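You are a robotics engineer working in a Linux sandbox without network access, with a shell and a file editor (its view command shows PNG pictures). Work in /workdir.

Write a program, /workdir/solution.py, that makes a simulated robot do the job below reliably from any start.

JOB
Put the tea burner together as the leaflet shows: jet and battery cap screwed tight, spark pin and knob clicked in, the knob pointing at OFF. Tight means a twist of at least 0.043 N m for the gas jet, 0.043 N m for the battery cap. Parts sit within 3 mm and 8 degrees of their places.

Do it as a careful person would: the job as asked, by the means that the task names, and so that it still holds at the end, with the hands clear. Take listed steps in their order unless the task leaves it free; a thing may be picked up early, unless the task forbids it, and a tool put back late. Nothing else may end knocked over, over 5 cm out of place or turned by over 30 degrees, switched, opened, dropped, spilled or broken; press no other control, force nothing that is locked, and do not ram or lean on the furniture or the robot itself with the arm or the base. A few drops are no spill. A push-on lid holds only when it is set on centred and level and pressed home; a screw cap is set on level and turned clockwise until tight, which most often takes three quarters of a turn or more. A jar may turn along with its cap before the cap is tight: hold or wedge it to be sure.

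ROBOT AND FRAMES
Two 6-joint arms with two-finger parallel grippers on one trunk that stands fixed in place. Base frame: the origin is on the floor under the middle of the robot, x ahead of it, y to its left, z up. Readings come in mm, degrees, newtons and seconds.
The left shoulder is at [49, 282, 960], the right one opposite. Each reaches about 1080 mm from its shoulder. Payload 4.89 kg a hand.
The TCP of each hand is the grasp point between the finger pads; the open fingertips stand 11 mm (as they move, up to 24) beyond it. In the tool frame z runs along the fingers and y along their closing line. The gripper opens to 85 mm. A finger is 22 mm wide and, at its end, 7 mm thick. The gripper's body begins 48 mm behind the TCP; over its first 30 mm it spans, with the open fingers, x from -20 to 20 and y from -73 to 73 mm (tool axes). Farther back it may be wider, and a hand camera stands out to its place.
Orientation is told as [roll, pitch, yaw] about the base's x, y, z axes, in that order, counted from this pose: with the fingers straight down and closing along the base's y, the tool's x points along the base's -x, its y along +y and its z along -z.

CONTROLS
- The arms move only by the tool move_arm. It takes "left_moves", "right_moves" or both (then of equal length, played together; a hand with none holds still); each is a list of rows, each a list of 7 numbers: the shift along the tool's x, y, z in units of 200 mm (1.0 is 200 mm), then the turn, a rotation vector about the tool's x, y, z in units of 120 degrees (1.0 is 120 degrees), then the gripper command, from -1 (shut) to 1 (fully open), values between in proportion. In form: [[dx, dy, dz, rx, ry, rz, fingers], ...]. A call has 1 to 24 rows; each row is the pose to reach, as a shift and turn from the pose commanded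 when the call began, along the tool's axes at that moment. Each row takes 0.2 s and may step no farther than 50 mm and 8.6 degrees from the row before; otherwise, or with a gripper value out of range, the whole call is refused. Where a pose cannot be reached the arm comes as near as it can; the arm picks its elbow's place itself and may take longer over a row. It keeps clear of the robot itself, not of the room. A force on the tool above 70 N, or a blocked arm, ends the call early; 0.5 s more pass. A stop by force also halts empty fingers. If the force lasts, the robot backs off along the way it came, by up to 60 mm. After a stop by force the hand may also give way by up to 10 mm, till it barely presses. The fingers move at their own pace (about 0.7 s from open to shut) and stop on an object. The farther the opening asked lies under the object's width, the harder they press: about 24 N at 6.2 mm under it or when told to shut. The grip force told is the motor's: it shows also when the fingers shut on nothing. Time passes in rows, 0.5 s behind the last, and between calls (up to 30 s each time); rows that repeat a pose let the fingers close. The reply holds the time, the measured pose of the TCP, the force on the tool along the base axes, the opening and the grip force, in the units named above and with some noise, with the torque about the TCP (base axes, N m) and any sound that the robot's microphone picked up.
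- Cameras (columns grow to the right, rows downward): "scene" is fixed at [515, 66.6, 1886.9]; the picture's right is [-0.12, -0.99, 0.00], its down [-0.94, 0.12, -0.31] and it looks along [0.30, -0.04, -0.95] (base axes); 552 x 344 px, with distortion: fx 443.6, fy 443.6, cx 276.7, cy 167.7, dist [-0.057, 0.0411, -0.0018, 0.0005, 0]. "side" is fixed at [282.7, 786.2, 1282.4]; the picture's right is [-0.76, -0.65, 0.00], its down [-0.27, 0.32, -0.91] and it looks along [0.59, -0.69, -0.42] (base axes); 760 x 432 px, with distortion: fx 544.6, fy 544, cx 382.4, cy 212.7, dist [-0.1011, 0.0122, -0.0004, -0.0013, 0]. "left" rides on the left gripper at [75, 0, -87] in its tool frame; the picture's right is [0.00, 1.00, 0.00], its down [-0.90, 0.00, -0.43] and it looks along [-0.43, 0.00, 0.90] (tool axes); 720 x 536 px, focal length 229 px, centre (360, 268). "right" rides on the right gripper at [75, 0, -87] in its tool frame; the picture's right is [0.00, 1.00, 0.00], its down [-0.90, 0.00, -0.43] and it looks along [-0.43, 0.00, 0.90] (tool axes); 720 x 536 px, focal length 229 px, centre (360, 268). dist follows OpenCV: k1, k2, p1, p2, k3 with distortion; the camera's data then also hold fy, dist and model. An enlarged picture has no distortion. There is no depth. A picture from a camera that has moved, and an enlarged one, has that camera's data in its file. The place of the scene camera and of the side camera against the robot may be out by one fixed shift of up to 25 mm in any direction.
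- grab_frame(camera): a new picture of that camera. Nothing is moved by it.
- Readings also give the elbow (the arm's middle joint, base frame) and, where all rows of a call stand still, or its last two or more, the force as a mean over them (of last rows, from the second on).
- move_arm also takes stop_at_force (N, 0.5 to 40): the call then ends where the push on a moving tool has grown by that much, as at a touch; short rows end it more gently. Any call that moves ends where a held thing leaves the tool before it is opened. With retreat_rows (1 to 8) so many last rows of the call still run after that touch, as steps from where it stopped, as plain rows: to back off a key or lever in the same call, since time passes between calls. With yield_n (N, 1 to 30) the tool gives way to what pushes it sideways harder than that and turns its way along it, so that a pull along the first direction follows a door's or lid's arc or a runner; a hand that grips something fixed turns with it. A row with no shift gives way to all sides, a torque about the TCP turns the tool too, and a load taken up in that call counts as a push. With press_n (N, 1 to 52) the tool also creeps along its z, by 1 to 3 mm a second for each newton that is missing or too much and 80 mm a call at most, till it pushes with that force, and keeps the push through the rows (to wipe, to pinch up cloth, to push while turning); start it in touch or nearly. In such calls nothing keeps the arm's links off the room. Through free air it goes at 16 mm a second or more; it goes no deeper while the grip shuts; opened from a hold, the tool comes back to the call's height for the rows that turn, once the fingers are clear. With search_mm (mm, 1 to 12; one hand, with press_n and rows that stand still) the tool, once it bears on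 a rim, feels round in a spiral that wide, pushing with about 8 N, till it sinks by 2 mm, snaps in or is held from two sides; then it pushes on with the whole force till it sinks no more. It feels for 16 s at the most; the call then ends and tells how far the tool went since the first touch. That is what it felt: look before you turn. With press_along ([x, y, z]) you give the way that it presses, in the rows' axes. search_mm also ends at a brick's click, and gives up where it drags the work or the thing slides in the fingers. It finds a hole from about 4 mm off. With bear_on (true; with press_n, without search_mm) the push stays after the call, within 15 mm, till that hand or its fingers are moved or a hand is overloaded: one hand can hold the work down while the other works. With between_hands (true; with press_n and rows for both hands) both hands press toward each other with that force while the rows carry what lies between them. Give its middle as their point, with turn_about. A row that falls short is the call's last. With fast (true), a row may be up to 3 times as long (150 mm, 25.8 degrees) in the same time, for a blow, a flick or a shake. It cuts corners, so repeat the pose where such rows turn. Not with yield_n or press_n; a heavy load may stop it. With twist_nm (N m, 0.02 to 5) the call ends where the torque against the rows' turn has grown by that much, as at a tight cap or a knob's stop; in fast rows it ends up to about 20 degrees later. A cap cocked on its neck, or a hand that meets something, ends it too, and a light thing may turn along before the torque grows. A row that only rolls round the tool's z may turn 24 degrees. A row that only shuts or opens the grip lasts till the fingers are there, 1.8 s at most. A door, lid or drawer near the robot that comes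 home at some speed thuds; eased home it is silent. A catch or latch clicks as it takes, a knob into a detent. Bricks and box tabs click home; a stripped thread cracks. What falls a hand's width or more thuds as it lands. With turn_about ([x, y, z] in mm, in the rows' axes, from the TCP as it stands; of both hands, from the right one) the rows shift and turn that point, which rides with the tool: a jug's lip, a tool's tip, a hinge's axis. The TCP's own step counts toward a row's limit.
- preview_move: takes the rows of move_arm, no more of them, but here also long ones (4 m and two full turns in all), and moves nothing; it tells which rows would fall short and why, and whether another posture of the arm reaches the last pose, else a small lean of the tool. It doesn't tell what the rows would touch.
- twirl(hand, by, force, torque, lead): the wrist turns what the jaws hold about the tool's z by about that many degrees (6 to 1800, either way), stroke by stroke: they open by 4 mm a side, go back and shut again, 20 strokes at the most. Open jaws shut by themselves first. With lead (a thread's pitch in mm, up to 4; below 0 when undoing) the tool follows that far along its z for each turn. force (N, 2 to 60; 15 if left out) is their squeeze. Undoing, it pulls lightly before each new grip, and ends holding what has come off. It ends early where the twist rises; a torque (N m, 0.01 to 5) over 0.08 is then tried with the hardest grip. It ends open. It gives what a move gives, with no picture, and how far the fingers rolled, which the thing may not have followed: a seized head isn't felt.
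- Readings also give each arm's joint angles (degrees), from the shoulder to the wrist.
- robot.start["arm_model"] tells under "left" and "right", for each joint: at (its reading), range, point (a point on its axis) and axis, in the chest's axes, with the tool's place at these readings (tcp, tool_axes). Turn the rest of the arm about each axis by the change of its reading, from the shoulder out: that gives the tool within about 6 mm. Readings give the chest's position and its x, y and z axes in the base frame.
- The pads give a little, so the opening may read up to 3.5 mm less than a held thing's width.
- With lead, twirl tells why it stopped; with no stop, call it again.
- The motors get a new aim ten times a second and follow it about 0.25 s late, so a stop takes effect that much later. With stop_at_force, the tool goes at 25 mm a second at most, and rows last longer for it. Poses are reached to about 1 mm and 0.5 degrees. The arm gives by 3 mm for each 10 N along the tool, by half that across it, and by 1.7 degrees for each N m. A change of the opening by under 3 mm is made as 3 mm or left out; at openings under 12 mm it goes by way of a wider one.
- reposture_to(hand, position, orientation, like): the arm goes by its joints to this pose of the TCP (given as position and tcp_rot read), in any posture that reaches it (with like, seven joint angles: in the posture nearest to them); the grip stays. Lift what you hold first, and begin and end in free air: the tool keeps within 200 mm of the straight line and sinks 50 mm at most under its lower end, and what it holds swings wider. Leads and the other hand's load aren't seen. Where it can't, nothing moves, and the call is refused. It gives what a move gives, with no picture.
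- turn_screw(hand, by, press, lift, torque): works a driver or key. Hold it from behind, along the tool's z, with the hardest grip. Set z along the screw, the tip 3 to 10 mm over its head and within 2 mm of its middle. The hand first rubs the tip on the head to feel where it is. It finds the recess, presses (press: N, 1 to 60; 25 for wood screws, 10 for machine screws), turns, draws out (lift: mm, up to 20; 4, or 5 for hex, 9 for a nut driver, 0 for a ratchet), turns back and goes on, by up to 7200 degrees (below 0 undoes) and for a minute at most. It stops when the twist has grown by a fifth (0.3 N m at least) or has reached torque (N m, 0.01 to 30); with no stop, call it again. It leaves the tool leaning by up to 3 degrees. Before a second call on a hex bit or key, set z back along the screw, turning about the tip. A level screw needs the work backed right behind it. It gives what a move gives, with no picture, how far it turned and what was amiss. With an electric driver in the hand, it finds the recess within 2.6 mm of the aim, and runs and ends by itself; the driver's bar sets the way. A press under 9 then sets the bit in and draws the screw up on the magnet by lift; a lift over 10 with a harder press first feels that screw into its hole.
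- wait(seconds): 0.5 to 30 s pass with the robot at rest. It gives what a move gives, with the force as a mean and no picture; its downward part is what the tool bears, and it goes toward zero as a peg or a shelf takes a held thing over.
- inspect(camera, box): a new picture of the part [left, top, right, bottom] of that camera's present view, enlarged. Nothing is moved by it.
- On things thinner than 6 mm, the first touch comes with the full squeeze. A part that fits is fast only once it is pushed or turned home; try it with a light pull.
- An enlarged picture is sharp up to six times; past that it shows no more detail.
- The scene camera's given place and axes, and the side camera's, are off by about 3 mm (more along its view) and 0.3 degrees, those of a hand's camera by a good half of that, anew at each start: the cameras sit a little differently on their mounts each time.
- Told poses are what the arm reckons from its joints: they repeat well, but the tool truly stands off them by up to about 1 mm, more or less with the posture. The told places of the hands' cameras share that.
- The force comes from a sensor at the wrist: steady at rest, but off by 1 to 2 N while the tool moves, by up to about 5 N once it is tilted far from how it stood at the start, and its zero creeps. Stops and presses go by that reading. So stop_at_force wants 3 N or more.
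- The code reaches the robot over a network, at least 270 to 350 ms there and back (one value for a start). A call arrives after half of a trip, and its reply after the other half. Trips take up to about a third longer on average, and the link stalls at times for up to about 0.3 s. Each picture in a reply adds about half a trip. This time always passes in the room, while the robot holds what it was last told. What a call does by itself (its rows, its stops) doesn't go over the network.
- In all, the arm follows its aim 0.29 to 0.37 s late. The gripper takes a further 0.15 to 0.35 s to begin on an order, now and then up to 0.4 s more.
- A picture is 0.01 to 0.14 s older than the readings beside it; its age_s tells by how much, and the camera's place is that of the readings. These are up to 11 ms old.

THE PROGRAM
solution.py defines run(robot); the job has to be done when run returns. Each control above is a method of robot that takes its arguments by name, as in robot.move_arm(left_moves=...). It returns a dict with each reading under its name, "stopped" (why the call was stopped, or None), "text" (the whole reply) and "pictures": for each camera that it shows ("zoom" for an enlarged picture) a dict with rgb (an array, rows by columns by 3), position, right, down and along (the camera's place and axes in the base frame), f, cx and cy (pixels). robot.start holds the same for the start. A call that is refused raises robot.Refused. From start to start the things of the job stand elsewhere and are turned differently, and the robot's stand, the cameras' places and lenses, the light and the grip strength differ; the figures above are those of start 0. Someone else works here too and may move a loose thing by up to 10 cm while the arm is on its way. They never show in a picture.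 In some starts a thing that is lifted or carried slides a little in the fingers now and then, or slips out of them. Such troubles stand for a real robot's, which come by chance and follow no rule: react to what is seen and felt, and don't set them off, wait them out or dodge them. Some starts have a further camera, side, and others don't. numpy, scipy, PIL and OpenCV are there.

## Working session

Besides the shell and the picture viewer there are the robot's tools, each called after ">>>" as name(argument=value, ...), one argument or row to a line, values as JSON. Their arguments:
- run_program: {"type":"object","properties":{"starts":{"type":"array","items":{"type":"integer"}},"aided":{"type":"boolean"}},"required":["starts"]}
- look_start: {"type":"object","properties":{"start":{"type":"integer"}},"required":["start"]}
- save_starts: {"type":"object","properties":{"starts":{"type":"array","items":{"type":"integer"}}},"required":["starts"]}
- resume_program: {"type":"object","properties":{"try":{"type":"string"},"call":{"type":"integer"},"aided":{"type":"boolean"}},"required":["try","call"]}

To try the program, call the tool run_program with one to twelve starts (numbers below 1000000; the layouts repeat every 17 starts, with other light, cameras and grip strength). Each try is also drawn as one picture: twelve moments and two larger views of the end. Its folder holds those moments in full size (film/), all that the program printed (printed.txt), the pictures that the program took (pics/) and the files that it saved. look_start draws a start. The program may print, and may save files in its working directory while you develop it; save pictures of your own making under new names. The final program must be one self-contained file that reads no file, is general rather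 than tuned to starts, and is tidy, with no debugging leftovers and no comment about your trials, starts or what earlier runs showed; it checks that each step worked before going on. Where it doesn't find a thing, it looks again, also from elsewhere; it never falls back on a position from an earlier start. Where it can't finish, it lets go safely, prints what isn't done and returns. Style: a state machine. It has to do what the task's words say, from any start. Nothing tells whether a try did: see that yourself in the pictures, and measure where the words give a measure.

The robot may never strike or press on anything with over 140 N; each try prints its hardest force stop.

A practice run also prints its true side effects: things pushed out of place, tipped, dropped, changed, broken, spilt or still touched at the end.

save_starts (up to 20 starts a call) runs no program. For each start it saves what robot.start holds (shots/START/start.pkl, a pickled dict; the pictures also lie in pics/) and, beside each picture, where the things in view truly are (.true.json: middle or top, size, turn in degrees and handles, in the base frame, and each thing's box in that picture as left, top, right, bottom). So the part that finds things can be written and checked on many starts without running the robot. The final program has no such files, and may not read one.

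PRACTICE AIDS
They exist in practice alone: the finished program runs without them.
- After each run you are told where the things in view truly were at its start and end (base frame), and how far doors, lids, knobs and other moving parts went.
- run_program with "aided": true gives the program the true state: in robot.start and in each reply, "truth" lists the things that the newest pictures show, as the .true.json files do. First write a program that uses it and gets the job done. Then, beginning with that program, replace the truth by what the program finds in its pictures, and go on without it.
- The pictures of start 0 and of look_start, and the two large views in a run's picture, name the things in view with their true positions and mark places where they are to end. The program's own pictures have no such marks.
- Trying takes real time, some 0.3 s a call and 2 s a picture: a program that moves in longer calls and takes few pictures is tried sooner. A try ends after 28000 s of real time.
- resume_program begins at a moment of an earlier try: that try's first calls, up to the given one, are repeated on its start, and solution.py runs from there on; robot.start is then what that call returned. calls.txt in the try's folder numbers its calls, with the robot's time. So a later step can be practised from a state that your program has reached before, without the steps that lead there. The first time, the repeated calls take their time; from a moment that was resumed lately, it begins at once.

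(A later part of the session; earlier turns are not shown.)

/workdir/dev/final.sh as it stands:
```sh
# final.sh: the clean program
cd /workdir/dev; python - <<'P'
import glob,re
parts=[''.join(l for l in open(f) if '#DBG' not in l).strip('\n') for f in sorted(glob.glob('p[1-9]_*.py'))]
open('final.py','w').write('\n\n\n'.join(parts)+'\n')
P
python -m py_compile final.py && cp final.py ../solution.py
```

```bash
cd /workdir/dev; mkdir -p old/v39; cp p?_*.py old/v39/; sh final.sh; cp ../solution.py old/final_v39.py; wc -l ../solution.py; grep -n "debug\|DBG" ../solution.py; awk 'length>120' ../solution.py | wc -l; grep -n "open(\|pickle\|import \|truth" ../solution.py; sed -n 1,520p ../solution.py
```

```text
1995 ../solution.py
0
5:import copy
6:import functools
7:import itertools
8:import math
9:from dataclasses import dataclass, replace
11:import cv2
12:import numpy as np
13:from scipy.spatial.transform import Rotation
"""Puts the tea burner together as its leaflet shows.

Lengths are in mm, angles in degrees, and a pose is a 4 x 4 matrix in the base frame.
"""
import copy
import functools
import itertools
import math
from dataclasses import dataclass, replace

import cv2
import numpy as np
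from scipy.spatial.transform import Rotation

# ---------------------------------------------------------------- poses

UP = np.array([0.0, 0.0, 1.0])
FINGERS_DOWN = np.diag([-1.0, 1.0, -1.0, 1.0])
NO_POINTS = np.zeros((0, 3))


def shift(x=0.0, y=0.0, z=0.0):
    pose = np.eye(4)
    pose[:3, 3] = x, y, z
    return pose


def turn(x=0.0, y=0.0, z=0.0):
    """The pose turned by this rotation vector."""
    pose = np.eye(4)
    pose[:3, :3] = cv2.Rodrigues(np.radians([x, y, z]).astype(float))[0]
    return pose


def turn_of(pose):
    return np.degrees(Rotation.from_matrix(pose[:3, :3]).as_rotvec())


def inv(pose):
    return np.linalg.inv(pose)


def moved(pose, points):
    return np.asarray(points, float) @ pose[:3, :3].T + pose[:3, 3]


def riding(poses, points):
    """The points as each of the poses carries them."""
    return points @ np.swapaxes(poses[..., :3, :3], -1, -2) + poses[..., None, :3, 3]


def turned_about(pose, point, rotation):
    return shift(*point) @ rotation @ shift(*-np.asarray(point, float)) @ pose


def norm(vector):
    return float(np.linalg.norm(vector))


def unit(vectors):
    vectors = np.asarray(vectors, float)
    return vectors / (np.linalg.norm(vectors, axis=-1, keepdims=True) + 1e-12)


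def some(items, count):
    """At most so many of the items, evenly spread."""
    return np.asarray(items)[np.linspace(0, len(items) - 1, min(count, len(items))).round().astype(int)]


def wrap(angle, period=360.0):
    return (angle + period / 2) % period - period / 2


def heading(vector):
    return math.degrees(math.atan2(vector[1], vector[0]))


def angle_between(a, b):
    return math.degrees(math.acos(np.clip(unit(a) @ unit(b), -1.0, 1.0)))


def tilt_of(pose):
    return angle_between(pose[:3, 2], UP)


def swing(a, b):
    """The shortest turn that takes direction a to direction b."""
    axis = np.cross(a, b)
    if norm(axis) < 1e-9:
        axis = np.cross(a, [0.6, 0.8, 0.0])
    return turn(*unit(axis) * angle_between(a, b))


# ---------------------------------------------------------------- shapes

TABLE, BLACK, GREY, YELLOW, RED, BLUE = range(6)


class Shape:
    """A solid as surface points with their paint, sharp edges, and round walls.

    An edge point is four vectors: its place, its tangent and the normals of the faces that meet there.
    """

    def __init__(self, *pieces):
        self.points = np.zeros((0, 3))
        self.paint = np.zeros(0, int)
        self.edges = np.zeros((0, 4, 3))
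        self.walls = []
        for piece in pieces:
            self.add(piece.points, piece.paint, piece.edges, piece.walls)

    def add(self, points=(), paint=0, edges=(), walls=()):
        points = np.reshape(points, (-1, 3))
        self.points = np.vstack([self.points, points])
        self.paint = np.concatenate([self.paint, np.broadcast_to(paint, len(points))])
        self.edges = np.vstack([self.edges, np.reshape(edges, (-1, 4, 3))])
        self.walls += list(walls)
        return self

    @property
    def middle(self):
        return (self.points.min(0) + self.points.max(0)) / 2

    def at(self, pose):
        walls = [(pose @ frame, a, b) for frame, a, b in self.walls]
        return Shape().add(moved(pose, self.points), self.paint, moved_edges(pose, self.edges), walls)

    def around(self, *angles):
        return Shape(*[self.at(turn(z=a)) for a in angles])

    def where(self, keep):
        on_face = keep(self.points)
        return Shape().add(self.points[on_face], self.paint[on_face], self.edges[keep(self.edges[:, 0])], self.walls)

    def outline(self, eye):
        """The edges that face the eye, with the sides of the round walls."""
        facing = (self.edges[:, 2:] * unit(eye - self.edges[:, :1])).sum(2).max(1) > 0
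        edges = [self.edges[facing]]
        for frame, (r0, z0), (r1, z1) in self.walls:
            ex, ey, ez = moved(inv(frame), eye)
            cosine = (r0 + (r1 - r0) * (ez - z0) / (z1 - z0)) / max(math.hypot(ex, ey), 1e-6)
            for side in (-1, 1) if abs(cosine) < 1 else ():
                bearing = turn(z=heading([ex, ey]) + side * math.degrees(math.acos(cosine)))
                normal = [z1 - z0, 0, r0 - r1]
                edges.append(moved_edges(frame @ bearing, edge_line([r0, 0, z0], [r1, 0, z1], normal, normal)))
        return np.vstack(edges)


def moved_edges(pose, edges):
    edges = edges @ pose[:3, :3].T
    edges[:, 0] += pose[:3, 3]
    return edges


def spaced(a, b, step):
    a, b = np.asarray(a, float), np.asarray(b, float)
    count = max(1, math.ceil(norm(b - a) / step))
    return a + np.outer((np.arange(count) + 0.5) / count, b - a)


def edge_line(a, b, *normals):
    return np.stack(np.broadcast_arrays(spaced(a, b, 0.8), unit(np.subtract(b, a)), *unit(normals)), 1)


def circle(radius, z, step):
    a = np.linspace(0, 2 * np.pi, max(8, math.ceil(2 * np.pi * radius / step)), endpoint=False)
    return np.stack([radius * np.cos(a), radius * np.sin(a), np.full(len(a), float(z))], 1)


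def lathe(paint, *profile, step=0.7):
    """A profile of (radius, height) corners turned round z; an outer wall runs upward."""
    shape = Shape()
    faces = {}
    for a, b in zip(profile, profile[1:]):
        shape.add(np.vstack([circle(r, z, step) for r, z in [a, *spaced(a, b, step), b]]), paint)
        if b[1] > a[1] + 1.5:
            shape.add(walls=[(np.eye(4), a, b)])
        for corner in (a, b):
            faces.setdefault(corner, []).append(unit([b[1] - a[1], a[0] - b[0]]))
    for (r, z), normals in faces.items():
        if r > 0:
            rim = circle(r, z, 0.8)
            outward = unit(rim * [1, 1, 0])
            sides = [n[0] * outward + n[1] * UP for n in (normals[0], normals[-1])]
            shape.add(edges=np.stack([rim, np.cross(UP, outward), *sides], 1))
    return shape


def prism(paint, corners, z0, z1, step=0.7, upright_edges=True):
    """A convex outline, counterclockwise, drawn up from z0 to z1."""
    shape = Shape()
    corners = np.array(corners, float)
    ends = np.roll(corners, -1, 0)
    normals = unit(np.cross(np.pad(ends - corners, ((0, 0), (0, 1))), UP))
    spans = [spaced([a], [b], step)[:, 0] for a, b in zip(corners.min(0), corners.max(0))]
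    face = np.stack(np.meshgrid(*spans), -1).reshape(-1, 2)
    heights = np.linspace(z0, z1, math.ceil((z1 - z0) / step) + 1)
    for a, b, normal, before in zip(corners, ends, normals, np.roll(normals, 1, 0)):
        face = face[(face - a) @ normal[:2] <= 0]
        side = np.vstack([a, spaced(a, b, step)])
        shape.add(np.column_stack([np.tile(side, (len(heights), 1)), np.repeat(heights, len(side))]), paint)
        shape.add(edges=edge_line((*a, z0), (*b, z0), normal, -UP))
        shape.add(edges=edge_line((*a, z1), (*b, z1), normal, UP))
        if upright_edges:
            shape.add(edges=edge_line((*a, z0), (*a, z1), normal, before))
    for z in (z0, z1):
        shape.add(np.column_stack([face, np.full(len(face), float(z))]), paint)
    return shape


def box(paint, x0, x1, y0, y1, z0, z1, step=0.7):
    return prism(paint, [(x0, y0), (x1, y0), (x1, y1), (x0, y1)], z0, z1, step)


def soft_box(paint, x, y, z0, z1, radius):
    """A box round the z axis whose edges are rounded, so that only its outline shows."""
    shape = Shape()
    x, y, z1 = x - radius, y - radius, z1 - radius
    for a, b, c in radius * np.vstack([np.eye(3), [0.55] * 3]):
        shape.add(box(paint, -x - a, x + a, -y - b, y + b, z0, z1 + c).points, paint)
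    corners = np.array([(x, y, z1), (-x, y, z1), (-x, -y, z1), (x, -y, z1)])
    for corner, following in zip(corners, np.roll(corners, 1, 0)):
        for end in (following, [*corner[:2], z0 + radius]):
            shape.add(walls=[(shift(*corner) @ swing(UP, end - corner), (radius, 0), (radius, norm(end - corner)))])
    return shape


def hexagon(across_flats):
    return [moved(turn(z=a), [across_flats / math.sqrt(3), 0, 0])[:2] for a in range(30, 390, 60)]


def rounded(x0, x1, y0, y1, radius):
    middles = [(x1 - radius, y1 - radius), (x0 + radius, y1 - radius),
               (x0 + radius, y0 + radius), (x1 - radius, y0 + radius)]
    return [moved(shift(*m) @ turn(z=90 * k + a), [radius, 0, 0])[:2]
            for k, m in enumerate(middles) for a in (0, 30, 60, 90)]


# ---------------------------------------------------------------- the things of the job
# Each shape stands on z = 0. The body's origin is under its burner, and x points to its back.

DECK, FRONT = 70.0, -169.3
LABEL = [(FRONT, -100, 24), (FRONT, 100, 24), (FRONT, 100, 54), (FRONT, -100, 54)]
PIN_SOCKET = (36.0, 0.0)
VALVE = (-133.0, -60.0)
BATTERY_TUBE = (-133.0, 65.0)
DIAGONALS = (45, 135, 225, 315)

BODY = Shape(
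    prism(GREY, rounded(FRONT, 100.7, -115, 115, 12.5), 8, DECK, 1.4, upright_edges=False).where(lambda p: p[:, 2] > 9),
    *[Shape().add(edges=edge_line(a, b, (-1, 0, 0), (-1, 0, 0))) for a, b in zip(LABEL, np.roll(LABEL, 1, 0))],
    lathe(YELLOW, (6, 0), (6, 27), (0, 27)).at(shift(100, -70, 32) @ turn(y=90)),
    Shape(
        lathe(GREY, (15.9, 0), (15.9, 2.2), (15.1, 3), (9, 3)),
        lathe(YELLOW, (9, 3), (9, 12.2), (8.2, 13), (2.8, 13), (2.8, 16.5), (2, 18.3), (0, 18.3)),
        lathe(BLACK, (6.5, 0.6), (6.5, 8.3), (3.2, 8.3), (2.3, 7.4)).at(shift(*PIN_SOCKET)),
        lathe(GREY, (7.8, 0), (7.8, 4.8), (5.3, 4.9), (4.4, 4)).at(shift(78)).around(*DIAGONALS),
        lathe(GREY, (8, 0), (8, 7.3), (7.1, 8.3), (3, 8.3)).at(shift(*VALVE)),
        lathe(YELLOW, (3, 8.3), (3, 19), (2.1, 20.2), (0, 20.2)).at(shift(*VALVE)),
        lathe(BLACK, (10.5, 0), (10.5, 12), (8.8, 12), (7.8, 11), (7.8, 0)).at(shift(*BATTERY_TUBE)),
    ).at(shift(z=DECK)))

SHAPES = {
    'body': BODY,
    'gas jet': Shape(
        prism(YELLOW, hexagon(14.2), 0, 10), prism(YELLOW, hexagon(9.6), 10, 11.5).where(lambda p: p[:, 2] > 11.4),
        Shape().add(edges=edge_line((7.1, 4.1, 10), (4.8, 2.8, 11.5), UP, UP)).around(*range(0, 360, 60)),
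        lathe(BLACK, (0.7, 11.5), (0, 11.5))),
    'drip ring': Shape(
        lathe(GREY, (53, 0), (63.5, 5.5), (65.5, 16), (63.2, 16), (61.3, 8), (52.4, 2.4), (16.8, 2.4))
        .where(lambda p: np.hypot(p[:, 0] - PIN_SOCKET[0], p[:, 1]) > 7.3),
        lathe(GREY, (7.3, 2.4), (7.2, 2.4)).at(shift(*PIN_SOCKET))),
    'spark pin': Shape(
        lathe(GREY, (0, 0), (1.75, 0), (1.75, 7), (5, 7), (5, 32), (4, 33), (1, 33), (1, 39), (0, 39))),
    'burner cup': lathe(GREY, (9.5, 0), (15, 0), (15, 11.5), (29, 22), (29, 33), (26, 33), (25, 32), (25, 25),
                        (9.5, 25), (9.5, 0)),
    'flame ring': lathe(YELLOW, (18, 0), (24.4, 0), (24.4, 6), (29, 6), (29, 16), (19, 16), (18, 15), (18, 0)),
    'burner cap': lathe(BLACK, (0, 0), (17.2, 0), (17.2, 6), (27, 6), (27, 11), (0, 12)),
    'pan support': Shape(
        lathe(BLACK, (74.5, 9), (81.5, 9), (81.5, 16), (74.5, 16), (74.5, 9)),
        Shape(lathe(BLACK, (0, 0), (3.3, 0), (3.3, 9)).at(shift(78)), box(BLACK, 73, 83, -2.5, 2.5, 16, 52),
              box(BLACK, 37.5, 83, -2.5, 2.5, 52, 64)).around(*DIAGONALS)),
    'trivet': Shape(
        lathe(GREY, (45, 7), (52, 7), (52, 13), (45, 13), (45, 7)),
        box(GREY, 15.5, 51, -2.3, 2.3, 11, 21).around(0, 90, 180, 270),
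        Shape(box(GREY, 45, 52, 3.5, 8, 0, 7), box(GREY, 45, 52, -8, -3.5, 0, 7)).around(*DIAGONALS)),
    'knob collar': lathe(RED, (8.5, 0), (24, 0), (24, 8), (9.3, 8), (8.5, 7), (8.5, 0)),
    'gas knob': Shape(lathe(BLACK, (0, 0), (19, 0), (19, 8), (0, 8)), soft_box(BLACK, 18.8, 5.8, 8, 25.4, 2.8),
                      box(GREY, 3, 17, -1.5, 1.5, 26, 26.1)),
    'battery': Shape(lathe(BLUE, (0, 0), (7.1, 0), (7.1, 34)), lathe(YELLOW, (7.1, 34), (7.1, 49), (2.7, 49)),
                     lathe(GREY, (2.7, 49), (2.7, 50), (0, 50))),
    'battery cap': lathe(BLACK, (0, 19), (11, 19), (11, 0.8), (11.8, 0), (15, 0), (15, 22), (13, 24), (0, 24)),
    'block': Shape(box(YELLOW, -50, 50, -25, 25, 0, 22).where(lambda p: np.hypot(p[:, 0] + 26, p[:, 1]) > 7.5),
                   lathe(YELLOW, (7.6, 22), (7.5, 22)).at(shift(-26)),
                   lathe(YELLOW, (2.5, 22), (2.4, 22)).at(shift(26))),
}


# ---------------------------------------------------------------- fitting shapes to pictures

class View:
    """A picture with its camera; the camera's x is right, y is down and z is along."""

    def __init__(self, picture, camera, fingers=NO_POINTS):
        self.rgb = np.ascontiguousarray(picture['rgb'])
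        self.height, self.width = self.rgb.shape[:2]
        self.focal = float(picture['f'])
        self.centre = np.array([picture['cx'] - 0.5, picture['cy'] - 0.5])
        self.axes, self.eye = camera[:3, :3].T, camera[:3, 3]
        self.tone = np.log(cv2.GaussianBlur(self.rgb.astype(np.float32), (0, 0), 0.8) + 20)
        self.fingers = fingers
        self.cell, self.screen = 1.0, 1e6

    def project(self, points):
        """Pixels and depths of points."""
        local = (points - self.eye) @ self.axes.T
        depth = np.maximum(local[..., 2], 1.0)
        return self.centre + self.focal * local[..., :2] / depth[..., None], depth

    def inside(self, pixels, margin=0):
        return np.all((pixels >= margin) & (pixels <= [self.width - 1 - margin, self.height - 1 - margin]), -1)

    def depth_map(self, cloud, fatten):
        pixels, depth = self.project(cloud)
        keep = self.inside(pixels) & (depth > 1)
        columns, rows = (pixels[keep] / self.cell).astype(int).T
        nearest = np.full((int(self.height / self.cell) + 1, int(self.width / self.cell) + 1), 1e6, np.float32)
        np.minimum.at(nearest, (rows, columns), depth[keep].astype(np.float32))
        return cv2.erode(nearest, np.ones((2 * fatten + 1,) * 2, np.uint8))

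    def toward(self, pose, past=()):
        """This view, made ready to look at a thing that the fingers and the clouds may hide."""
        view = copy.copy(self)
        view.cell = float(np.clip(self.focal / self.project(pose[:3, 3])[1], 1.0, 20.0))
        view.screen = np.minimum(view.depth_map(self.fingers, 2), view.depth_map(np.vstack([NO_POINTS, *past]), 1))
        return view

    def shows(self, points, solid):
        """Which points are in the picture, and hidden neither by the solid nor by anything else."""
        pixels, depth = self.project(points)
        nearest = np.minimum(self.depth_map(solid, 0), self.screen)
        columns, rows = np.clip((pixels / self.cell).astype(int), 0, np.subtract(nearest.shape[::-1], 1)).T
        return self.inside(pixels, 4) & (depth < nearest[rows, columns] + 1.5)

    def visible_edges(self, shape, pose):
        edges = moved_edges(pose, shape.outline(moved(inv(pose), self.eye)))
        edges = edges[np.abs((unit(edges[:, 0] - self.eye) * edges[:, 1]).sum(1)) < 0.95]
        return edges[self.shows(edges[:, 0] + 1.2 * unit(edges[:, 2] + edges[:, 3]), moved(pose, shape.points))]


class EdgeScan:
    """The strength of the picture's edges along the normal of each visible model edge."""

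    def __init__(self, view, edges, pivot, motions, reach):
        points, tangents = edges[:, 0], edges[:, 1]
        pixels, depth = view.project(points)
        along = (view.project(points + 0.1 * tangents)[0] - pixels) * 10
        normals = unit(along)[:, ::-1] * [1, -1]
        self.scale = view.focal / np.median(depth)
        self.step = max(0.5, self.scale / 8)
        self.half = int(reach * self.scale / self.step) + 8
        self.offsets = np.arange(-self.half, self.half + 1) * self.step
        grid = (pixels[:, None] + self.offsets[None, :, None] * normals[:, None]).astype(np.float32)
        tone = cv2.remap(view.tone, grid[..., 0], grid[..., 1], cv2.INTER_LINEAR, borderMode=cv2.BORDER_REPLICATE)
        lag = max(1, round(1.0 / self.step))
        slope = np.linalg.norm(np.roll(tone, -lag, 1) - np.roll(tone, lag, 1), axis=2)
        slope[:, :lag] = slope[:, -lag:] = 0
        side = 3 * lag
        ridge = np.maximum(slope - 0.5 * np.minimum(np.roll(slope, side, 1), np.roll(slope, -side, 1)), 0)
        before, after = np.roll(slope, 1, 1), np.roll(slope, -1, 1)
        peak, bend = (slope > before) & (slope >= after), np.maximum(2 * slope - before - after, 1e-6)
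        self.peak_weight = (ridge ** 2 / (ridge ** 2 + 0.15 ** 2)).astype(np.float32) * peak
        self.peak_at = self.offsets + self.step * peak * (after - before) / (2 * bend)
        nudged = [points + 0.05 * (m[:3] + np.cross(np.radians(m[3:]), points - pivot)) for m in motions]
        self.gain = np.stack([((view.project(places)[0] - pixels) * normals).sum(1) * 20 for places in nudged], 1)

    def scores(self, trials, blur):
        """Mean edge strength for each row of trial motions."""
        width = 2 * int(blur * self.scale / self.step) + 1
        strength = cv2.blur(cv2.dilate(self.peak_weight, np.ones((1, width), np.uint8)), (width, 1))
        at = np.clip(np.rint(trials @ self.gain.T / self.step).astype(int) + self.half, 0, 2 * self.half)
        return strength[np.arange(len(strength)), at].mean(1)

    def pull(self, motion, softness):
        """For each edge point, how firmly and to what offset the picture draws it."""
        sigma = max(softness * self.scale, 0.6)
        weight = self.peak_weight * np.exp(-0.5 * ((self.peak_at - (self.gain @ motion)[:, None]) / sigma) ** 2)
        total = weight.sum(1)
        return total / (total + 0.15) / sigma ** 2, (weight * self.peak_at).sum(1) / (total + 1e-9), total


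def motions_of(frame=np.eye(4), **spreads):
    """Free motions along (x, y, z) and about (a, b, c) a frame's axes, each as long as its expected size."""
    rows = np.zeros((len(spreads), 6))
    for row, (name, spread) in zip(rows, spreads.items()):
        k = 'xyzabc'.index(name)
        row[k // 3 * 3:k // 3 * 3 + 3] = frame[:3, k % 3] * spread
    return rows


def fit_shape(views, shape, pose, motions, search=0, pivot=None, most=700):
    """Moves a shape by the free motions till its edges lie on the pictures'.

    The first `search` motions are tried over their whole range before all are refined.
    Returns the pose and the share of the visible edges that the pictures bear out.
    """
    pivot = moved(pose, shape.points.mean(0)) if pivot is None else pivot
    radius = np.linalg.norm(moved(pose, shape.edges[:, 0]) - pivot, axis=1).mean()
    travel = np.linalg.norm(motions[:, :3], axis=1) + np.radians(np.linalg.norm(motions[:, 3:], axis=1)) * radius
    total = np.zeros(len(motions))

    def posed(amounts):
        motion = amounts @ motions
        return shift(*motion[:3]) @ turned_about(pose, pivot, turn(*motion[3:]))

    def scan(reach):
        seen = [(view, view.visible_edges(shape, posed(total))) for view in views]
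        return [EdgeScan(view, some(edges, most), pivot + (total @ motions)[:3], motions, reach)
                for view, edges in seen if len(edges) >= 20]

    span = 1.0
    while search and span * travel[:search].max() > 0.8:
        scans = scan(span * norm(travel[:search]))
        if not scans:
            return pose, 0.0
        count = {1: 12, 2: 12, 3: 7}.get(search, 3)
        grain = max(span * travel[:search].max() / count, 0.4)
        axes = [np.linspace(-span, span, 2 * math.ceil(span * t / grain) + 1) for t in travel[:search]]
        trials = np.stack(np.meshgrid(*axes), -1).reshape(-1, search)
        trials = np.pad(trials, ((0, 0), (0, len(motions) - search)))
        score = np.mean([edges.scores(trials, grain * 0.6) for edges in scans], 0)
        total += trials[np.argmax(score - 0.01 * ((trials + total) ** 2).sum(1))]
        span *= 0.35 if grain > 0.4 else 0.0
    for softness in ((0.8, 0.5), (0.35, 0.25)):
        scans = scan(3.0)
        if not scans:
            return pose, 0.0
        step, gain = np.zeros(len(motions)), np.vstack([edges.gain for edges in scans])
        for soft in np.repeat(softness, 8):
            weight, target, _ = np.hstack([edges.pull(step, soft) for edges in scans])
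            weight *= min(1.0, 40 * len(scans) / len(weight))
            stiffness = gain.T @ (gain * weight[:, None]) + np.eye(len(motions))
            step = np.linalg.solve(stiffness, gain.T @ (weight * target) - total)
        total += step
    return posed(total), float(np.minimum(np.hstack([edges.pull(step, 0.4)[2] for edges in scans]), 1).mean())


# ---------------------------------------------------------------- the gripper and the arm

WIDE_OPEN = 85.0
SHUT = 0.0
PAD = 11.0
CRUISE = 80.0
SAG = 0.2


def tip_reach(opening):
    """How far the fingertips stand beyond the TCP."""
    return math.sqrt(57.5 ** 2 - (opening / 2 - 5.65) ** 2) - 32.8


def lattice(x0, x1, y0, y1, z0, z1, step):
    """Points on the faces of a box."""
    spans = [np.linspace(a, b, math.ceil(abs(b - a) / step) + 1) for a, b in ((x0, x1), (y0, y1), (z0, z1))]
    points = np.stack(np.meshgrid(*spans), -1).reshape(-1, 3)
    return points[np.any((points == [x0, y0, z0]) | (points == [x1, y1, z1]), axis=1)]


@functools.lru_cache(64)
def gripper_points(opening, step):
    """The gripper in the tool frame; the farther from the tips, the coarser."""
    inner, tip = opening / 2, tip_reach(opening)
    finger = np.vstack([
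        lattice(-PAD, PAD, inner, inner + 7, tip - 37, tip, step),
        lattice(-7.5, 7.5, inner + 7, inner + 13.5, tip - 25, tip - 7, step * 1.5),
        lattice(-7.5, 7.5, inner + 7, inner + 16, tip - 40, tip - 25, step * 1.5),
        lattice(-19, 19, inner, inner + 19, tip - 55, tip - 36, step * 2),
        lattice(-19, 19, inner / 2, inner + 30, tip - 70, tip - 48, step * 2),
        *[lattice(-15, 15, y - 5, y + 5, z - 5, z + 5, step * 2)
          for y, z in spaced((inner + 25.6, tip - 51), (57 + inner / 8, -63 - 0.55 * inner), 6) if z > -56]])
    return np.vstack([finger, finger * [1, -1, 1], lattice(-20, 20, -70, 70, -95, -48, step * 3)])


HOUSING = np.vstack([
    *[circle(40, z, 20) for z in range(-95, -300, -30)],
    lattice(-55, -37, -18, 18, -120, -80, 18), lattice(58, 98, -17, 17, -120, -81, 12)])


def pad_edges(opening):
    """The edges of the finger pads that the hand's own camera sees."""
    inner, tip = opening / 2, tip_reach(opening) - 0.5
    lines = [((PAD, inner + y, tip - 35), (PAD, inner + y, tip - 5)) for y in (1.7, 6.8)] + [
        ((PAD, inner + 1.7, tip - 37), (PAD, inner + 6.8, tip - 37)),
        ((10, inner, tip - 1.3), (10, inner + 6.8, tip - 1.3)),
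        ((-7, inner, tip), (7, inner, tip)),
        ((-PAD, inner, tip - 35), (-PAD, inner, tip - 5))]
    edges = np.vstack([edge_line(*np.multiply(line, [1, side, 1]), -UP, -UP) for line in lines for side in (-1, 1)])
    return Shape().add(edges[:, 0], GREY, edges)


def rows_between(a, b, length=45.0, angle=8.0):
    """How many rows it takes from pose a to pose b."""
    return max(norm(b[:3, 3] - a[:3, 3]) / length, norm(turn_of(inv(a) @ b)) / angle)


def between(a, b, share):
    pose = a @ turn(*turn_of(inv(a) @ b) * share)
    pose[:3, 3] = a[:3, 3] + share * (b[:3, 3] - a[:3, 3])
    return pose


def paced(path, length=45.0, angle=8.0):
    """Evenly spaced rows along a path of poses, without its first."""
    marks = np.cumsum([0.0] + [rows_between(a, b, length, angle) + 1e-9 for a, b in zip(path, path[1:])])
    at = np.interp(np.linspace(0, marks[-1], math.ceil(marks[-1]) + 1)[1:], marks, range(len(path)))
    first = np.minimum(at.astype(int), len(path) - 2)
    return [between(path[k], path[k + 1], t - k) for k, t in zip(first, at)]
```

```bash
cd /workdir; sed -n 520,1020p solution.py
```

```text
def raised(pose, height):
    return shift(z=height) @ pose


class Readings:
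    """The robot, with the newest of each of its readings."""

    def __init__(self, robot):
        self.robot = robot
        self.latest = dict(robot.start)
        self.heard = ''

    def call(self, control, **arguments):
        reply = getattr(self.robot, control)(**arguments)
        self.latest.update(reply)
        self.heard += str(reply.get('heard', ''))
        return reply


class Hand:
    """One arm with its gripper and its camera; `aim` and `asked` are the pose and the opening last commanded."""

    ARM, WRIST, TOOL, SIDESTEP = 817.0, 100.0, 242.0, 134.0

    def __init__(self, readings, name):
        self.readings, self.name = readings, name
        self.base = np.add(readings.latest['chest position'], readings.latest['arm_model'][name]['point'][0])
        self.side = math.copysign(1.0, self.base[1])
        self.aim, self.asked = self.pose, WIDE_OPEN
        picture = readings.latest['pictures'][name]
        camera = shift(*picture['position'])
        camera[:3, :3] = np.transpose([picture['right'], picture['down'], picture['along']])
        self.mount = inv(self.pose) @ camera
        self.lens = View(picture, camera)
        self.calibrate(self.lens.toward(self.pose))

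    def calibrate(self, view):
        """Finds where the camera truly sits from how it sees the finger pads."""
        seen, score = fit_shape([view], pad_edges(self.opening), self.pose, motions_of(self.pose, x=5, y=5, z=6), 3)
        if score > 0.45:
            self.mount = inv(seen) @ self.pose @ self.mount

    def reading(self, key):
        return self.readings.latest[f'{self.name}_{key}']

    @property
    def pose(self):
        roll, pitch, yaw = self.reading('tcp_rot')
        return shift(*self.reading('position')) @ turn(z=yaw) @ turn(y=pitch) @ turn(x=roll) @ FINGERS_DOWN

    @property
    def opening(self):
        return float(self.reading('grip_width'))

    @property
    def force(self):
        return np.array(self.reading('wrist_force'), float)

    def bearing(self, points):
        """The heading of the arm's plane, in radians, with the wrist at these points."""
        x, y = np.moveaxis(points[..., :2] - self.base[:2], -1, 0)
        return np.arctan2(y, x) + self.side * np.arcsin(self.SIDESTEP / np.maximum(np.hypot(x, y), 200))

    def posture(self, poses):
        """For tool poses: the reach to spare, the last joint's angle, and the places of the wrist's joints."""
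        x, z = poses[..., :3, 0], poses[..., :3, 2]
        third = poses[..., :3, 3] - self.TOOL * z
        bearing = self.bearing(third)
        across = np.stack([-np.sin(bearing), np.cos(bearing), 0 * bearing], -1)
        link = unit(np.cross(z, across))
        second = third - self.WRIST * link
        first = second + self.side * self.SIDESTEP * across
        roll = np.degrees(np.arctan2((np.cross(x, link) * z).sum(-1), -(link * x).sum(-1)))
        return self.ARM - np.linalg.norm(first - self.base, axis=-1), roll, np.stack([first, second, third], -2)

    def within_reach(self, pose, spare=6.0):
        """The pose, drawn toward the shoulder as far as need be."""
        short = max(spare - self.posture(pose)[0], 0.0)
        return shift(*unit((self.base - pose[:3, 3]) * [1, 1, 0]) * short * 1.1) @ pose

    def blend(self, start, goal):
        """Poses from start to goal that turn the way the last joint allows."""
        leans, yaws = [], []
        for pose in (start, goal):
            lean = swing(-UP, pose[:3, 2])
            _, roll, wrist = self.posture(pose)
            nearest = math.degrees(self.bearing(wrist[2])) - roll
            leans.append(turn_of(lean))
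            yaws.append(nearest + wrap(heading(-(inv(lean) @ pose)[:3, 0]) - nearest))
        count = 2 + math.ceil(max(rows_between(start, goal, 15, 5), abs(yaws[1] - yaws[0]) / 8))
        return [shift(*place) @ turn(*lean) @ turn(z=yaw) @ FINGERS_DOWN for place, lean, yaw in zip(
            np.linspace(start[:3, 3], goal[:3, 3], count), np.linspace(*leans, count), np.linspace(*yaws, count))]

    def rows(self, poses):
        """The arguments of a move through these poses."""
        fingers, rows = float(np.clip(2 * self.asked / WIDE_OPEN - 1, -1, 1)), []
        for step in inv(self.aim) @ np.array(poses):
            rows.append([*map(float, step[:3, 3] / 200), *map(float, turn_of(step) / 120), fingers])
        return {f'{self.name}_moves': rows}

    def can_follow(self, poses):
        """Whether the arm could run through these poses without falling short."""
        try:
            return 'fall short' not in self.readings.call('preview_move', **self.rows(some(poses, 24)))['text']
        except self.readings.robot.Refused:
            return True

    def play(self, poses, opening=None, **options):
        """Runs the tool through the poses, a row for each. Returns whether it was stopped or fell short."""
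        self.asked = self.asked if opening is None else opening
        pace = (140, 24) if options.get('fast') else (49, 8.5)
        while len(poses):
            poses = paced([self.aim, poses[0]], *pace) + list(poses[1:])
            count = next((k for k, pose in enumerate(poses[:24]) if norm(turn_of(inv(self.aim) @ pose)) > 165), 24)
            now, poses = poses[:count], poses[count:]
            try:
                stopped = self.readings.call('move_arm', **self.rows(now), **options)['stopped']
            except self.readings.robot.Refused:
                return True
            astray = rows_between(self.pose, now[-1], 10, 6)
            self.aim = self.pose if stopped or astray > 0.5 or 'press_n' in options else now[-1]
            if stopped or astray > 1:
                return True
        return False

    def go(self, *goals, opening=None, **options):
        return self.play(paced([self.pose, *goals]), opening, **options)

    def set_fingers(self, opening):
        self.play([self.aim], opening)

    def rise(self, height):
        return self.go(self.within_reach(raised(self.pose, height), 2))

    def push(self, rise, force):
        """Moves slowly up or down till the load has grown by the force. Returns whether it did."""
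        return self.play(paced([self.pose, raised(self.pose, rise)], max(1.5, abs(rise) / 23)), stop_at_force=force)

    def feel_round(self):
        """Bears lightly straight down, feeling for the way in."""
        self.play([self.aim] * 3, press_n=8, search_mm=4, press_along=[float(k) for k in -self.pose[2, :3]])

    def route(self, start, goal, relief, load=NO_POINTS, fast=False):
        """Rows that rise, cross over everything in the way, and come straight down on the goal."""
        fingers = [gripper_points(round(opening), 4) for opening in (self.opening, self.asked)]
        sagging = load + np.outer(np.linalg.norm(load[:, :2], axis=1), [0, 0, SAG])
        bulk = np.vstack([*fingers, HOUSING, load, sagging])
        path = self.blend(start, goal)
        for _ in range(2):
            path = [path[0], *map(self.within_reach, path[1:-1]), path[-1]]
            poses = np.array(path)
            from_ends = np.min([np.linalg.norm((poses - end)[:, :2, 3], axis=1) for end in (start, goal)], 0)
            heights = poses[:, 2, 3]
            clearance = heights + (poses[:, 2, :3] @ bulk.T).min(1) - relief.table
            wanted = np.minimum(2 * from_ends, CRUISE)
            lifts = np.maximum(relief.overlap(poses, bulk, ROOMY) + 14, wanted - clearance).clip(0)
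            path = [raised(pose, lift) for pose, lift in zip(path, arch(heights + lifts) - heights)]
        pace = (70, 15) if fast else (45, 8)
        rise, descent = ([*paced(ends, *pace)] if rows_between(*ends) > 0.02 else []
                         for ends in ([start, path[0]], [path[-1], goal]))
        across = paced(path, *pace)
        return rise + rise[-1:] + across + across[-1:] + descent + descent[-1:]

    def travel(self, goal, relief, load=NO_POINTS, opening=None):
        """Goes to a pose over everything in the way. Returns whether it was stopped."""
        fast = len(load) == 0
        self.asked = self.asked if opening is None else opening
        stopped = self.play(self.route(self.pose, goal, relief, load, fast), **({'fast': True} if fast else {}))
        self.aim = self.pose
        return stopped

    def look(self, points=None, margin=8.0):
        """A picture from this hand, enlarged round the points."""
        camera = self.pose @ self.mount
        frame = np.array([self.lens.width, self.lens.height], float)
        middle, size = frame / 2, frame
        if points is not None:
            local = moved(inv(camera), points)
            scale = self.lens.focal / np.maximum(local[:, 2:], 20)
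            low = np.clip(frame / 2 + (scale * (local[:, :2] - margin)).min(0), 0, frame)
            high = np.clip(frame / 2 + (scale * (local[:, :2] + margin)).max(0), 0, frame)
            size = frame * max(((high - low) / frame).max(), 1 / 6)
            middle = np.clip((low + high) / 2, size / 2, frame - size / 2)
        corners = [int(round(edge)) for edge in (*middle - size / 2, *middle + size / 2)]
        picture = self.readings.call('inspect', camera=self.name, box=corners)['pictures']['zoom']
        view = View(picture, camera, moved(self.pose, gripper_points(round(self.opening), 1.2)))
        return view


def arch(heights):
    """The lowest curve over the heights that never sags."""
    heights = np.array(heights, float)
    for a in range(len(heights)):
        for b in range(a + 2, len(heights)):
            heights[a:b + 1] = np.maximum(heights[a:b + 1], np.linspace(heights[a], heights[b], b - a + 1))
    return heights


# ---------------------------------------------------------------- the parts and their grips

ROUND = tuple(range(0, 360, 15))
SIXTHS = tuple(range(0, 360, 60))
QUARTERS = (0, 90, 180, 270)
BOTH_WAYS = (0, 180)
LEANS = (0, 6, -6, 12, -12, 18, -18, 25, -25, 33, -33)
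STEEP_LEANS = (0, 18, -18, 36, -36, 45, -45, 54, -54)


@dataclass
class Grip:
    """A way to hold a part: the tool's pose in the part's frame, and the openings on it and round it."""
    tool: np.ndarray
    width: float
    opening: float
    cost: float
    unsure: bool = False        # whether it may turn the part unseen, which makes it a last resort for seating


def pinches(point, width, floor, yaws=(0,), leans=LEANS, roll=0.0, cost=0.0, rest=np.eye(4)):
    """Grips whose pads meet the part round a point, and reach down to the floor's height.

    They are laid out for the part resting as `rest` has it, at yaw 0 closing along y.
    """
    grips = []
    for lean in leans:
        sine, cosine = abs(math.sin(math.radians(lean))), math.cos(math.radians(lean))
        depth = point[2] - floor
        behind = depth * sine / cosine
        ahead = min(depth * cosine / max(sine, 1e-6), 2 * PAD / cosine - behind)
        corner = shift(x=(ahead - behind) / 2, z=-depth)
        pad = corner @ turn(y=abs(lean)) @ shift(x=-PAD, z=tip_reach(width)) @ FINGERS_DOWN
        pad = turn(z=180) @ pad @ turn(z=180) if lean < 0 else pad
        for yaw in yaws:
            tool = inv(rest) @ shift(*point) @ turn(z=yaw) @ turn(x=roll) @ pad
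            for gap, extra in ((16, 0), (8, 1.5)):
                grips.append(Grip(tool, width, min(width + gap, WIDE_OPEN), cost + extra))
    return grips


def about_axis(grips, angles):
    return [replace(grip, tool=turn(z=a) @ grip.tool) for a in angles for grip in grips]


def knob_grips():
    """Across the knob's bar, or round its skirt; there, pads that meet the bar's ends may turn it."""
    grips = pinches((0, 0, 19), 11.5, 13, BOTH_WAYS)
    for yaws, cost in (((0, 15, 30, 45, 135, 150, 165), 2), ((59, 121), 6), ((90,), 2)):
        skirt = pinches((0, 0, 5), 38, 1.5, yaws, LEANS[::2] + (-40, -47), cost=cost)
        grips += about_axis([replace(grip, unsure=90 in yaws) for grip in skirt], BOTH_WAYS)
    return grips


def on_deck(x, y, z):
    return shift(x, y, DECK + z)


@dataclass
class Part:
    """One step of the leaflet."""
    name: str
    seat: np.ndarray            # its pose on the body
    entry: float                # how far over its seat it begins to go in
    symmetry: tuple             # the turns about its axis that leave it alike
    grips: list
    mate: str = 'body'          # what it is aimed by
    proud: float = 0.0          # how far over its seat it stays till it is clicked or screwed home
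    pitch: float = 0.0          # of its thread, if it has one
    turns: float = 0.0          # that its thread takes
    lies: bool = False          # whether it rests on its side, as the spark pin does
    reversible: bool = False    # whether it is alike either way up
    slack: float = 1.8          # how much too early it may touch; a wide one that hangs askew touches with one side
    plain: float = 0.4          # the share of its edges that must show; those of thin bars are faint

    @property
    def shape(self):
        return SHAPES[self.name]

    @property
    def rest(self):
        return PIN_LYING if self.lies else np.eye(4)

    @property
    def keyed(self):
        """Whether its turn about its axis matters in the end."""
        return self.symmetry != ROUND and not self.pitch


PIN_LYING = shift(z=5) @ turn(y=90) @ shift(z=-19.5)
PIN_IN_BLOCK = shift(26, 0, 15)
PARTS = {part.name: part for part in (
    Part('gas jet', on_deck(0, 0, 13), 5.5, SIXTHS, pinches((0, 0, 6), 14.2, 1.8, yaws=(90,)),
         proud=3.5, pitch=1.0, turns=3),
    Part('drip ring', on_deck(0, 0, 0), 9, (0,),
         about_axis(pinches((0, 63.6, 12), 4.8, 7.5, (0,), roll=-9)
                    + pinches((0, 63.6, 12), 4.8, 7.5, (180,), roll=9), ROUND)),
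    Part('spark pin', on_deck(*PIN_SOCKET, 1.3), 7.5, ROUND,
         pinches((0, 0, 26), 10, 17)
         + pinches((3, 0, 5), 10, 1, BOTH_WAYS, STEEP_LEANS, rest=PIN_LYING)
         + [grip for x in (-15, 15) for grip in pinches((x, 0, 5), 10, 1, BOTH_WAYS, (0,), cost=1.5, rest=PIN_LYING)]
         + [grip for y in (0, -6, 6) for grip in pinches((0, y, 5), 39, 1, (90, 270), (0,), cost=3, rest=PIN_LYING)],
         proud=7.0, lies=True),
    Part('burner cup', on_deck(0, 0, 3), 11, ROUND, pinches((0, 0, 27), 58, 20)),
    Part('flame ring', on_deck(0, 0, 30), 7, ROUND, pinches((0, 0, 11.5), 58, 7.2), 'burner cup'),
    Part('burner cap', on_deck(0, 0, 40), 7, ROUND, pinches((0, 0, 9), 54, 7.0), 'flame ring'),
    Part('pan support', on_deck(0, 0, 0.5), 5, QUARTERS,
         about_axis(pinches((0, 60.2, 59), 45.5, 54, BOTH_WAYS, LEANS + (40, -40, 47, -47))
                    + pinches((72, 0, 54), 5, 40, BOTH_WAYS, cost=15), (45,)), slack=3.0, plain=0.25),
    Part('trivet', on_deck(0, 0, 57.5), 8, QUARTERS, pinches((29, 0, 16), 4.6, 10, BOTH_WAYS), 'pan support',
         slack=4.5, plain=0.33),
    Part('knob collar', on_deck(*VALVE, 0), 9, ROUND, pinches((0, 0, 5), 48, 1.5), reversible=True),
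    Part('gas knob', on_deck(*VALVE, 8.5), 12, (0,), knob_grips(), proud=2.0),
    Part('battery', on_deck(*BATTERY_TUBE, -28), 40, ROUND, pinches((0, 0, 45.5), 14.2, 41.7)),
    Part('battery cap', on_deck(*BATTERY_TUBE, 4), 10, ROUND, pinches((0, 0, 16), 30, 10),
         proud=4.0, pitch=2.0, turns=2),
)}
BLOCK = Part('block', np.eye(4), 0, (0,),
             [grip for x in (0, -20, 20) for grip in pinches((x, 0, 17), 50, 12.5, BOTH_WAYS, cost=abs(x) / 20)])


# ---------------------------------------------------------------- planning a carry

TIGHT, SNUG, EASY, ROOMY, WRIST_ROOM = 1.5, 4.5, 10.5, 19.5, 60.0
STEEPEST = 58.0
REGRIP_COST = 8.0
BUMP_COST = 8.0


class Relief:
    """The height of whatever stands on the table, cell by cell, and the tool poses at which a hand was stopped."""

    CELL, CORNER, SIZE = 1.5, np.array([350.0, -900.0]), np.array([700, 1200])

    def __init__(self, table, clouds, bumps=()):
        self.table, self.bumps = table, bumps
        self.heights = np.full(self.SIZE, table, np.float32)
        self.grown = {}
        for cloud in clouds:
            np.maximum.at(self.heights, self.cells(cloud), cloud[:, 2].astype(np.float32))

    def cells(self, points):
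        at = np.clip(((points[..., :2] - self.CORNER) / self.CELL).astype(int), 0, self.SIZE - 1)
        return at[..., 0], at[..., 1]

    def under(self, points, margin):
        """The greatest height within the margin round each point; for a margin below zero, the least."""
        if margin not in self.grown:
            width = 2 * round(abs(margin) / self.CELL) + 1
            brush = cv2.getStructuringElement(cv2.MORPH_ELLIPSE if margin < ROOMY else cv2.MORPH_RECT, (width, width))
            self.grown[margin] = (cv2.dilate if margin > 0 else cv2.erode)(self.heights, brush)
        return self.grown[margin][self.cells(points)]

    def overlap(self, poses, points, margin):
        """For each pose, how far it must rise for the points that ride with it to be clear."""
        world = riding(poses, points)
        return (self.under(world, margin) - world[..., 2]).max(-1)

    def gap(self, poses, points):
        """For each pose, how far it must rise or sink for the points to rest on something."""
        return np.clip(0, self.overlap(poses, points, -SNUG), self.overlap(poses, points, SNUG))

    def room(self, points):
        """How far each point is from the nearest thing."""
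        bare = (self.heights < self.table + 1).astype(np.uint8)
        return cv2.distanceTransform(bare, cv2.DIST_L2, 5)[self.cells(points)] * self.CELL


def strain(hand, poses, grip, relief):
    """How awkward each tool pose is for the hand, and infinite where it can't be had."""
    spare, roll, wrist = hand.posture(poses)
    tilt = np.degrees(np.arccos(np.clip(-poses[:, 2, 2], -1, 1)))
    possible = (spare > 8) & (np.abs(roll) < 163) & (tilt < STEEPEST)
    cost = np.where(possible, (roll / 130) ** 2 + (tilt / 20) ** 2, np.inf)
    cost[(relief.under(wrist, WRIST_ROOM) + WRIST_ROOM > wrist[..., 2]).any(1)] = np.inf
    cost += np.maximum(-hand.side * wrist[:, 2, 1] - 100, 0) / 60 + (4 * poses[:, 2, 1]) ** 2
    for bump in relief.bumps:
        alike = np.abs((poses * bump)[:, :3, :3].sum(1)).min(1) > 0.985
        cost += BUMP_COST * (alike & (np.linalg.norm((poses - bump)[:, :3, 3], axis=1) < 15))
    left = np.flatnonzero(np.isfinite(cost))
    if len(left):
        poses = poses[left]
        fingers = np.vstack([gripper_points(round(grip.opening), 4), gripper_points(round(grip.width), 4)])
        lifted = poses.copy()
        lifted[:, 2, 3] += np.maximum(relief.overlap(poses, np.vstack([fingers, HOUSING]), ROOMY) + 14, 45)
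        spare = hand.posture(lifted)[0]
        hits = (relief.overlap(poses, fingers, TIGHT) > -0.3) | (relief.overlap(poses, HOUSING, EASY) > -5)
        cost[left] += (np.where(hits | (spare < 3), np.inf, np.maximum(25 - spare, 0) / 12)
                       + 2.5 * (relief.overlap(poses, fingers, SNUG) > 0)
                       + 0.8 * (relief.overlap(poses, fingers, EASY) > 0)
                       + 1.5 * (relief.overlap(poses, HOUSING, ROOMY) > -15))
    return cost


def best_turn(hand, grip, pose, angles, relief):
    """Of a part's poses turned by these angles, the one that suits the grip best, after its cost."""
    poses = np.array([pose @ turn(z=a) for a in angles])
    costs = strain(hand, poses @ grip.tool, grip, relief)
    return costs.min(), poses[costs.argmin()]


def best_seat(hand, grip, part, seat, relief):
    """The same at the part's seat; a part that is screwed on goes where a long stroke begins."""
    if not part.pitch:
        return best_turn(hand, grip, seat, part.symmetry, relief)
    poses = np.array([seat @ turn(z=-a) for a in ROUND])
    costs = strain(hand, poses @ grip.tool, grip, relief)
    ahead = np.array([np.roll(costs, -k) for k in range(len(ROUND))])
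    length = np.isfinite(np.cumsum(ahead, 0)).sum(0)
    stretched = np.maximum(30 - hand.posture(poses @ grip.tool)[0], 0)
    costs = np.where(length > 6, costs.min() + 40 / np.maximum(length, 1) + stretched / 8, np.inf)
    return costs.min(), poses[costs.argmin()]


@dataclass
class Move:
    """One carry of a thing by one hand: to its seat, or to another place on the table."""
    cost: float
    part: Part
    hand: Hand
    grip: Grip
    source: np.ndarray
    target: np.ndarray
    final: bool = False
    tipping: bool = False       # whether the thing is left to drop onto its foot


def cheapest(moves, count):
    return sorted((move for move in moves if np.isfinite(move.cost)), key=lambda move: move.cost)[:count]


def ways_to_take(hands, part, pose, relief):
    """Moves, as yet without a target, for each grip that is free on a part."""
    for hand in hands:
        for grip in part.grips:
            cost, source = best_turn(hand, grip, pose, part.symmetry, relief)
            if np.isfinite(cost):
                yield Move(cost + grip.cost, part, hand, grip, source, source)


def to_rest(move, rest, relief, extra=0.0):
    cost, target = best_turn(move.hand, move.grip, rest, move.part.symmetry, relief)
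    return replace(move, cost=move.cost + cost + extra, target=target, final=False, tipping=False)


def to_seat(move, seat, relief):
    cost, target = best_seat(move.hand, move.grip, move.part, seat, relief)
    return replace(move, cost=move.cost + cost + 40 * move.grip.unsure, target=target, final=True, tipping=False)


def from_above(move, rest):
    """Whether the move's grip could take the part as it rests."""
    return any(tilt_of(rest @ turn(z=a) @ move.grip.tool) > 180 - STEEPEST for a in move.part.symmetry)


def plan_moves(hands, part, pose, seat, relief, rests):
    """The first carries of the easiest ways to the seat; `rests` lists poses to put the part down in."""
    picks = list(ways_to_take(hands, part, pose, relief))
    moves, picks = [to_seat(pick, seat, relief) for pick in picks], cheapest(picks, 10)
    places = ways_to_take(hands, part, seat, relief) if rests else ()
    places = cheapest((place for place in places if not place.grip.unsure and from_above(place, rests[0][0])), 16)
    best = min([move.cost for move in moves], default=np.inf)
    for rest, cost in rests if picks and places and best > picks[0].cost + places[0].cost + REGRIP_COST - 2 else ():
        cost += REGRIP_COST + min(to_rest(place, rest, relief).cost for place in places)
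        if cost + picks[0].cost < best + 2:
            moves += [to_rest(pick, rest, relief, cost) for pick in picks]
            best = min(move.cost for move in moves)
    return cheapest(moves, 24)


def grips_when_fallen(part, pose):
    """Grips at the widest place of a fallen part, each with the heading of its top and the tool's lean toward that."""
    points = moved(pose, part.shape.points)
    tops = [heading(pose[:3, 2])] if tilt_of(pose) < 155 else heading(pose[:3, 1]) + np.array(SIXTHS)
    for top, yaw in [(top, top) for top in tops] + [(tops[0], tops[0] + 90)]:
        reach = points @ turn(z=yaw)[:3, 1]
        width, middle = np.ptp(reach), (reach.min() + reach.max()) / 2
        point = np.mean([points[side * (reach - middle) > width / 2 - 0.4].mean(0) for side in (-1, 1)], 0)
        floor = max(points[:, 2].min() + 1.2, point[2] - 6)
        if width < WIDE_OPEN - 12:
            for grip in pinches(point, width, floor, (yaw, yaw + 180), STEEP_LEANS, rest=pose):
                x, _, z = -(turn(z=-top) @ pose @ grip.tool)[:3, 2]
                yield grip, top, heading([z, x])


def plan_righting(hands, part, pose, relief, spots):
    """Carries that take a fallen part and stand it up, or else lay it where that can be done next."""
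    points, tilt, moves = part.shape.points, tilt_of(pose), []
    steady = 0.65 * heading([points[:, 2].mean(), np.ptp(points[points[:, 2] < 1, 0]) / 2])
    places = np.array([shift(*spot, relief.table) @ turn(z=a) for spot, _ in spots for a in ROUND])
    prices = np.repeat([cost for _, cost in spots], len(ROUND))
    steep = pinches((0, 0, 8), 30, 2, (0,), (45,)) + pinches((0, 0, 8), 30, 2, (180,), (-45,))
    afterwards = np.min([strain(hand, places @ grip.tool, grip, relief) for hand in hands for grip in steep], 0)
    for (grip, top, lean), hand in itertools.product(grips_when_fallen(part, pose), hands):
        taking = grip.cost + strain(hand, pose[None] @ grip.tool, grip, relief)[0]
        fingers = moved(grip.tool, gripper_points(round(grip.width), 4))
        swings = {min(tilt, lean + last_lean) for last_lean in (18, 36, 45, 54)}
        swings = [swung for swung in swings if swung > min(tilt - steady, 85)] + [0.0] * (abs(lean) < 20)
        for swung in swings if np.isfinite(taking) else ():
            attitude = turn(y=-swung) @ turn(z=-top) @ shift(*-moved(pose, part.shape.middle)) @ pose
            foot, tips = (moved(attitude, cloud)[:, 2].min() for cloud in (points, fingers))
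            fall = max(foot - tips + 1, 0)
```

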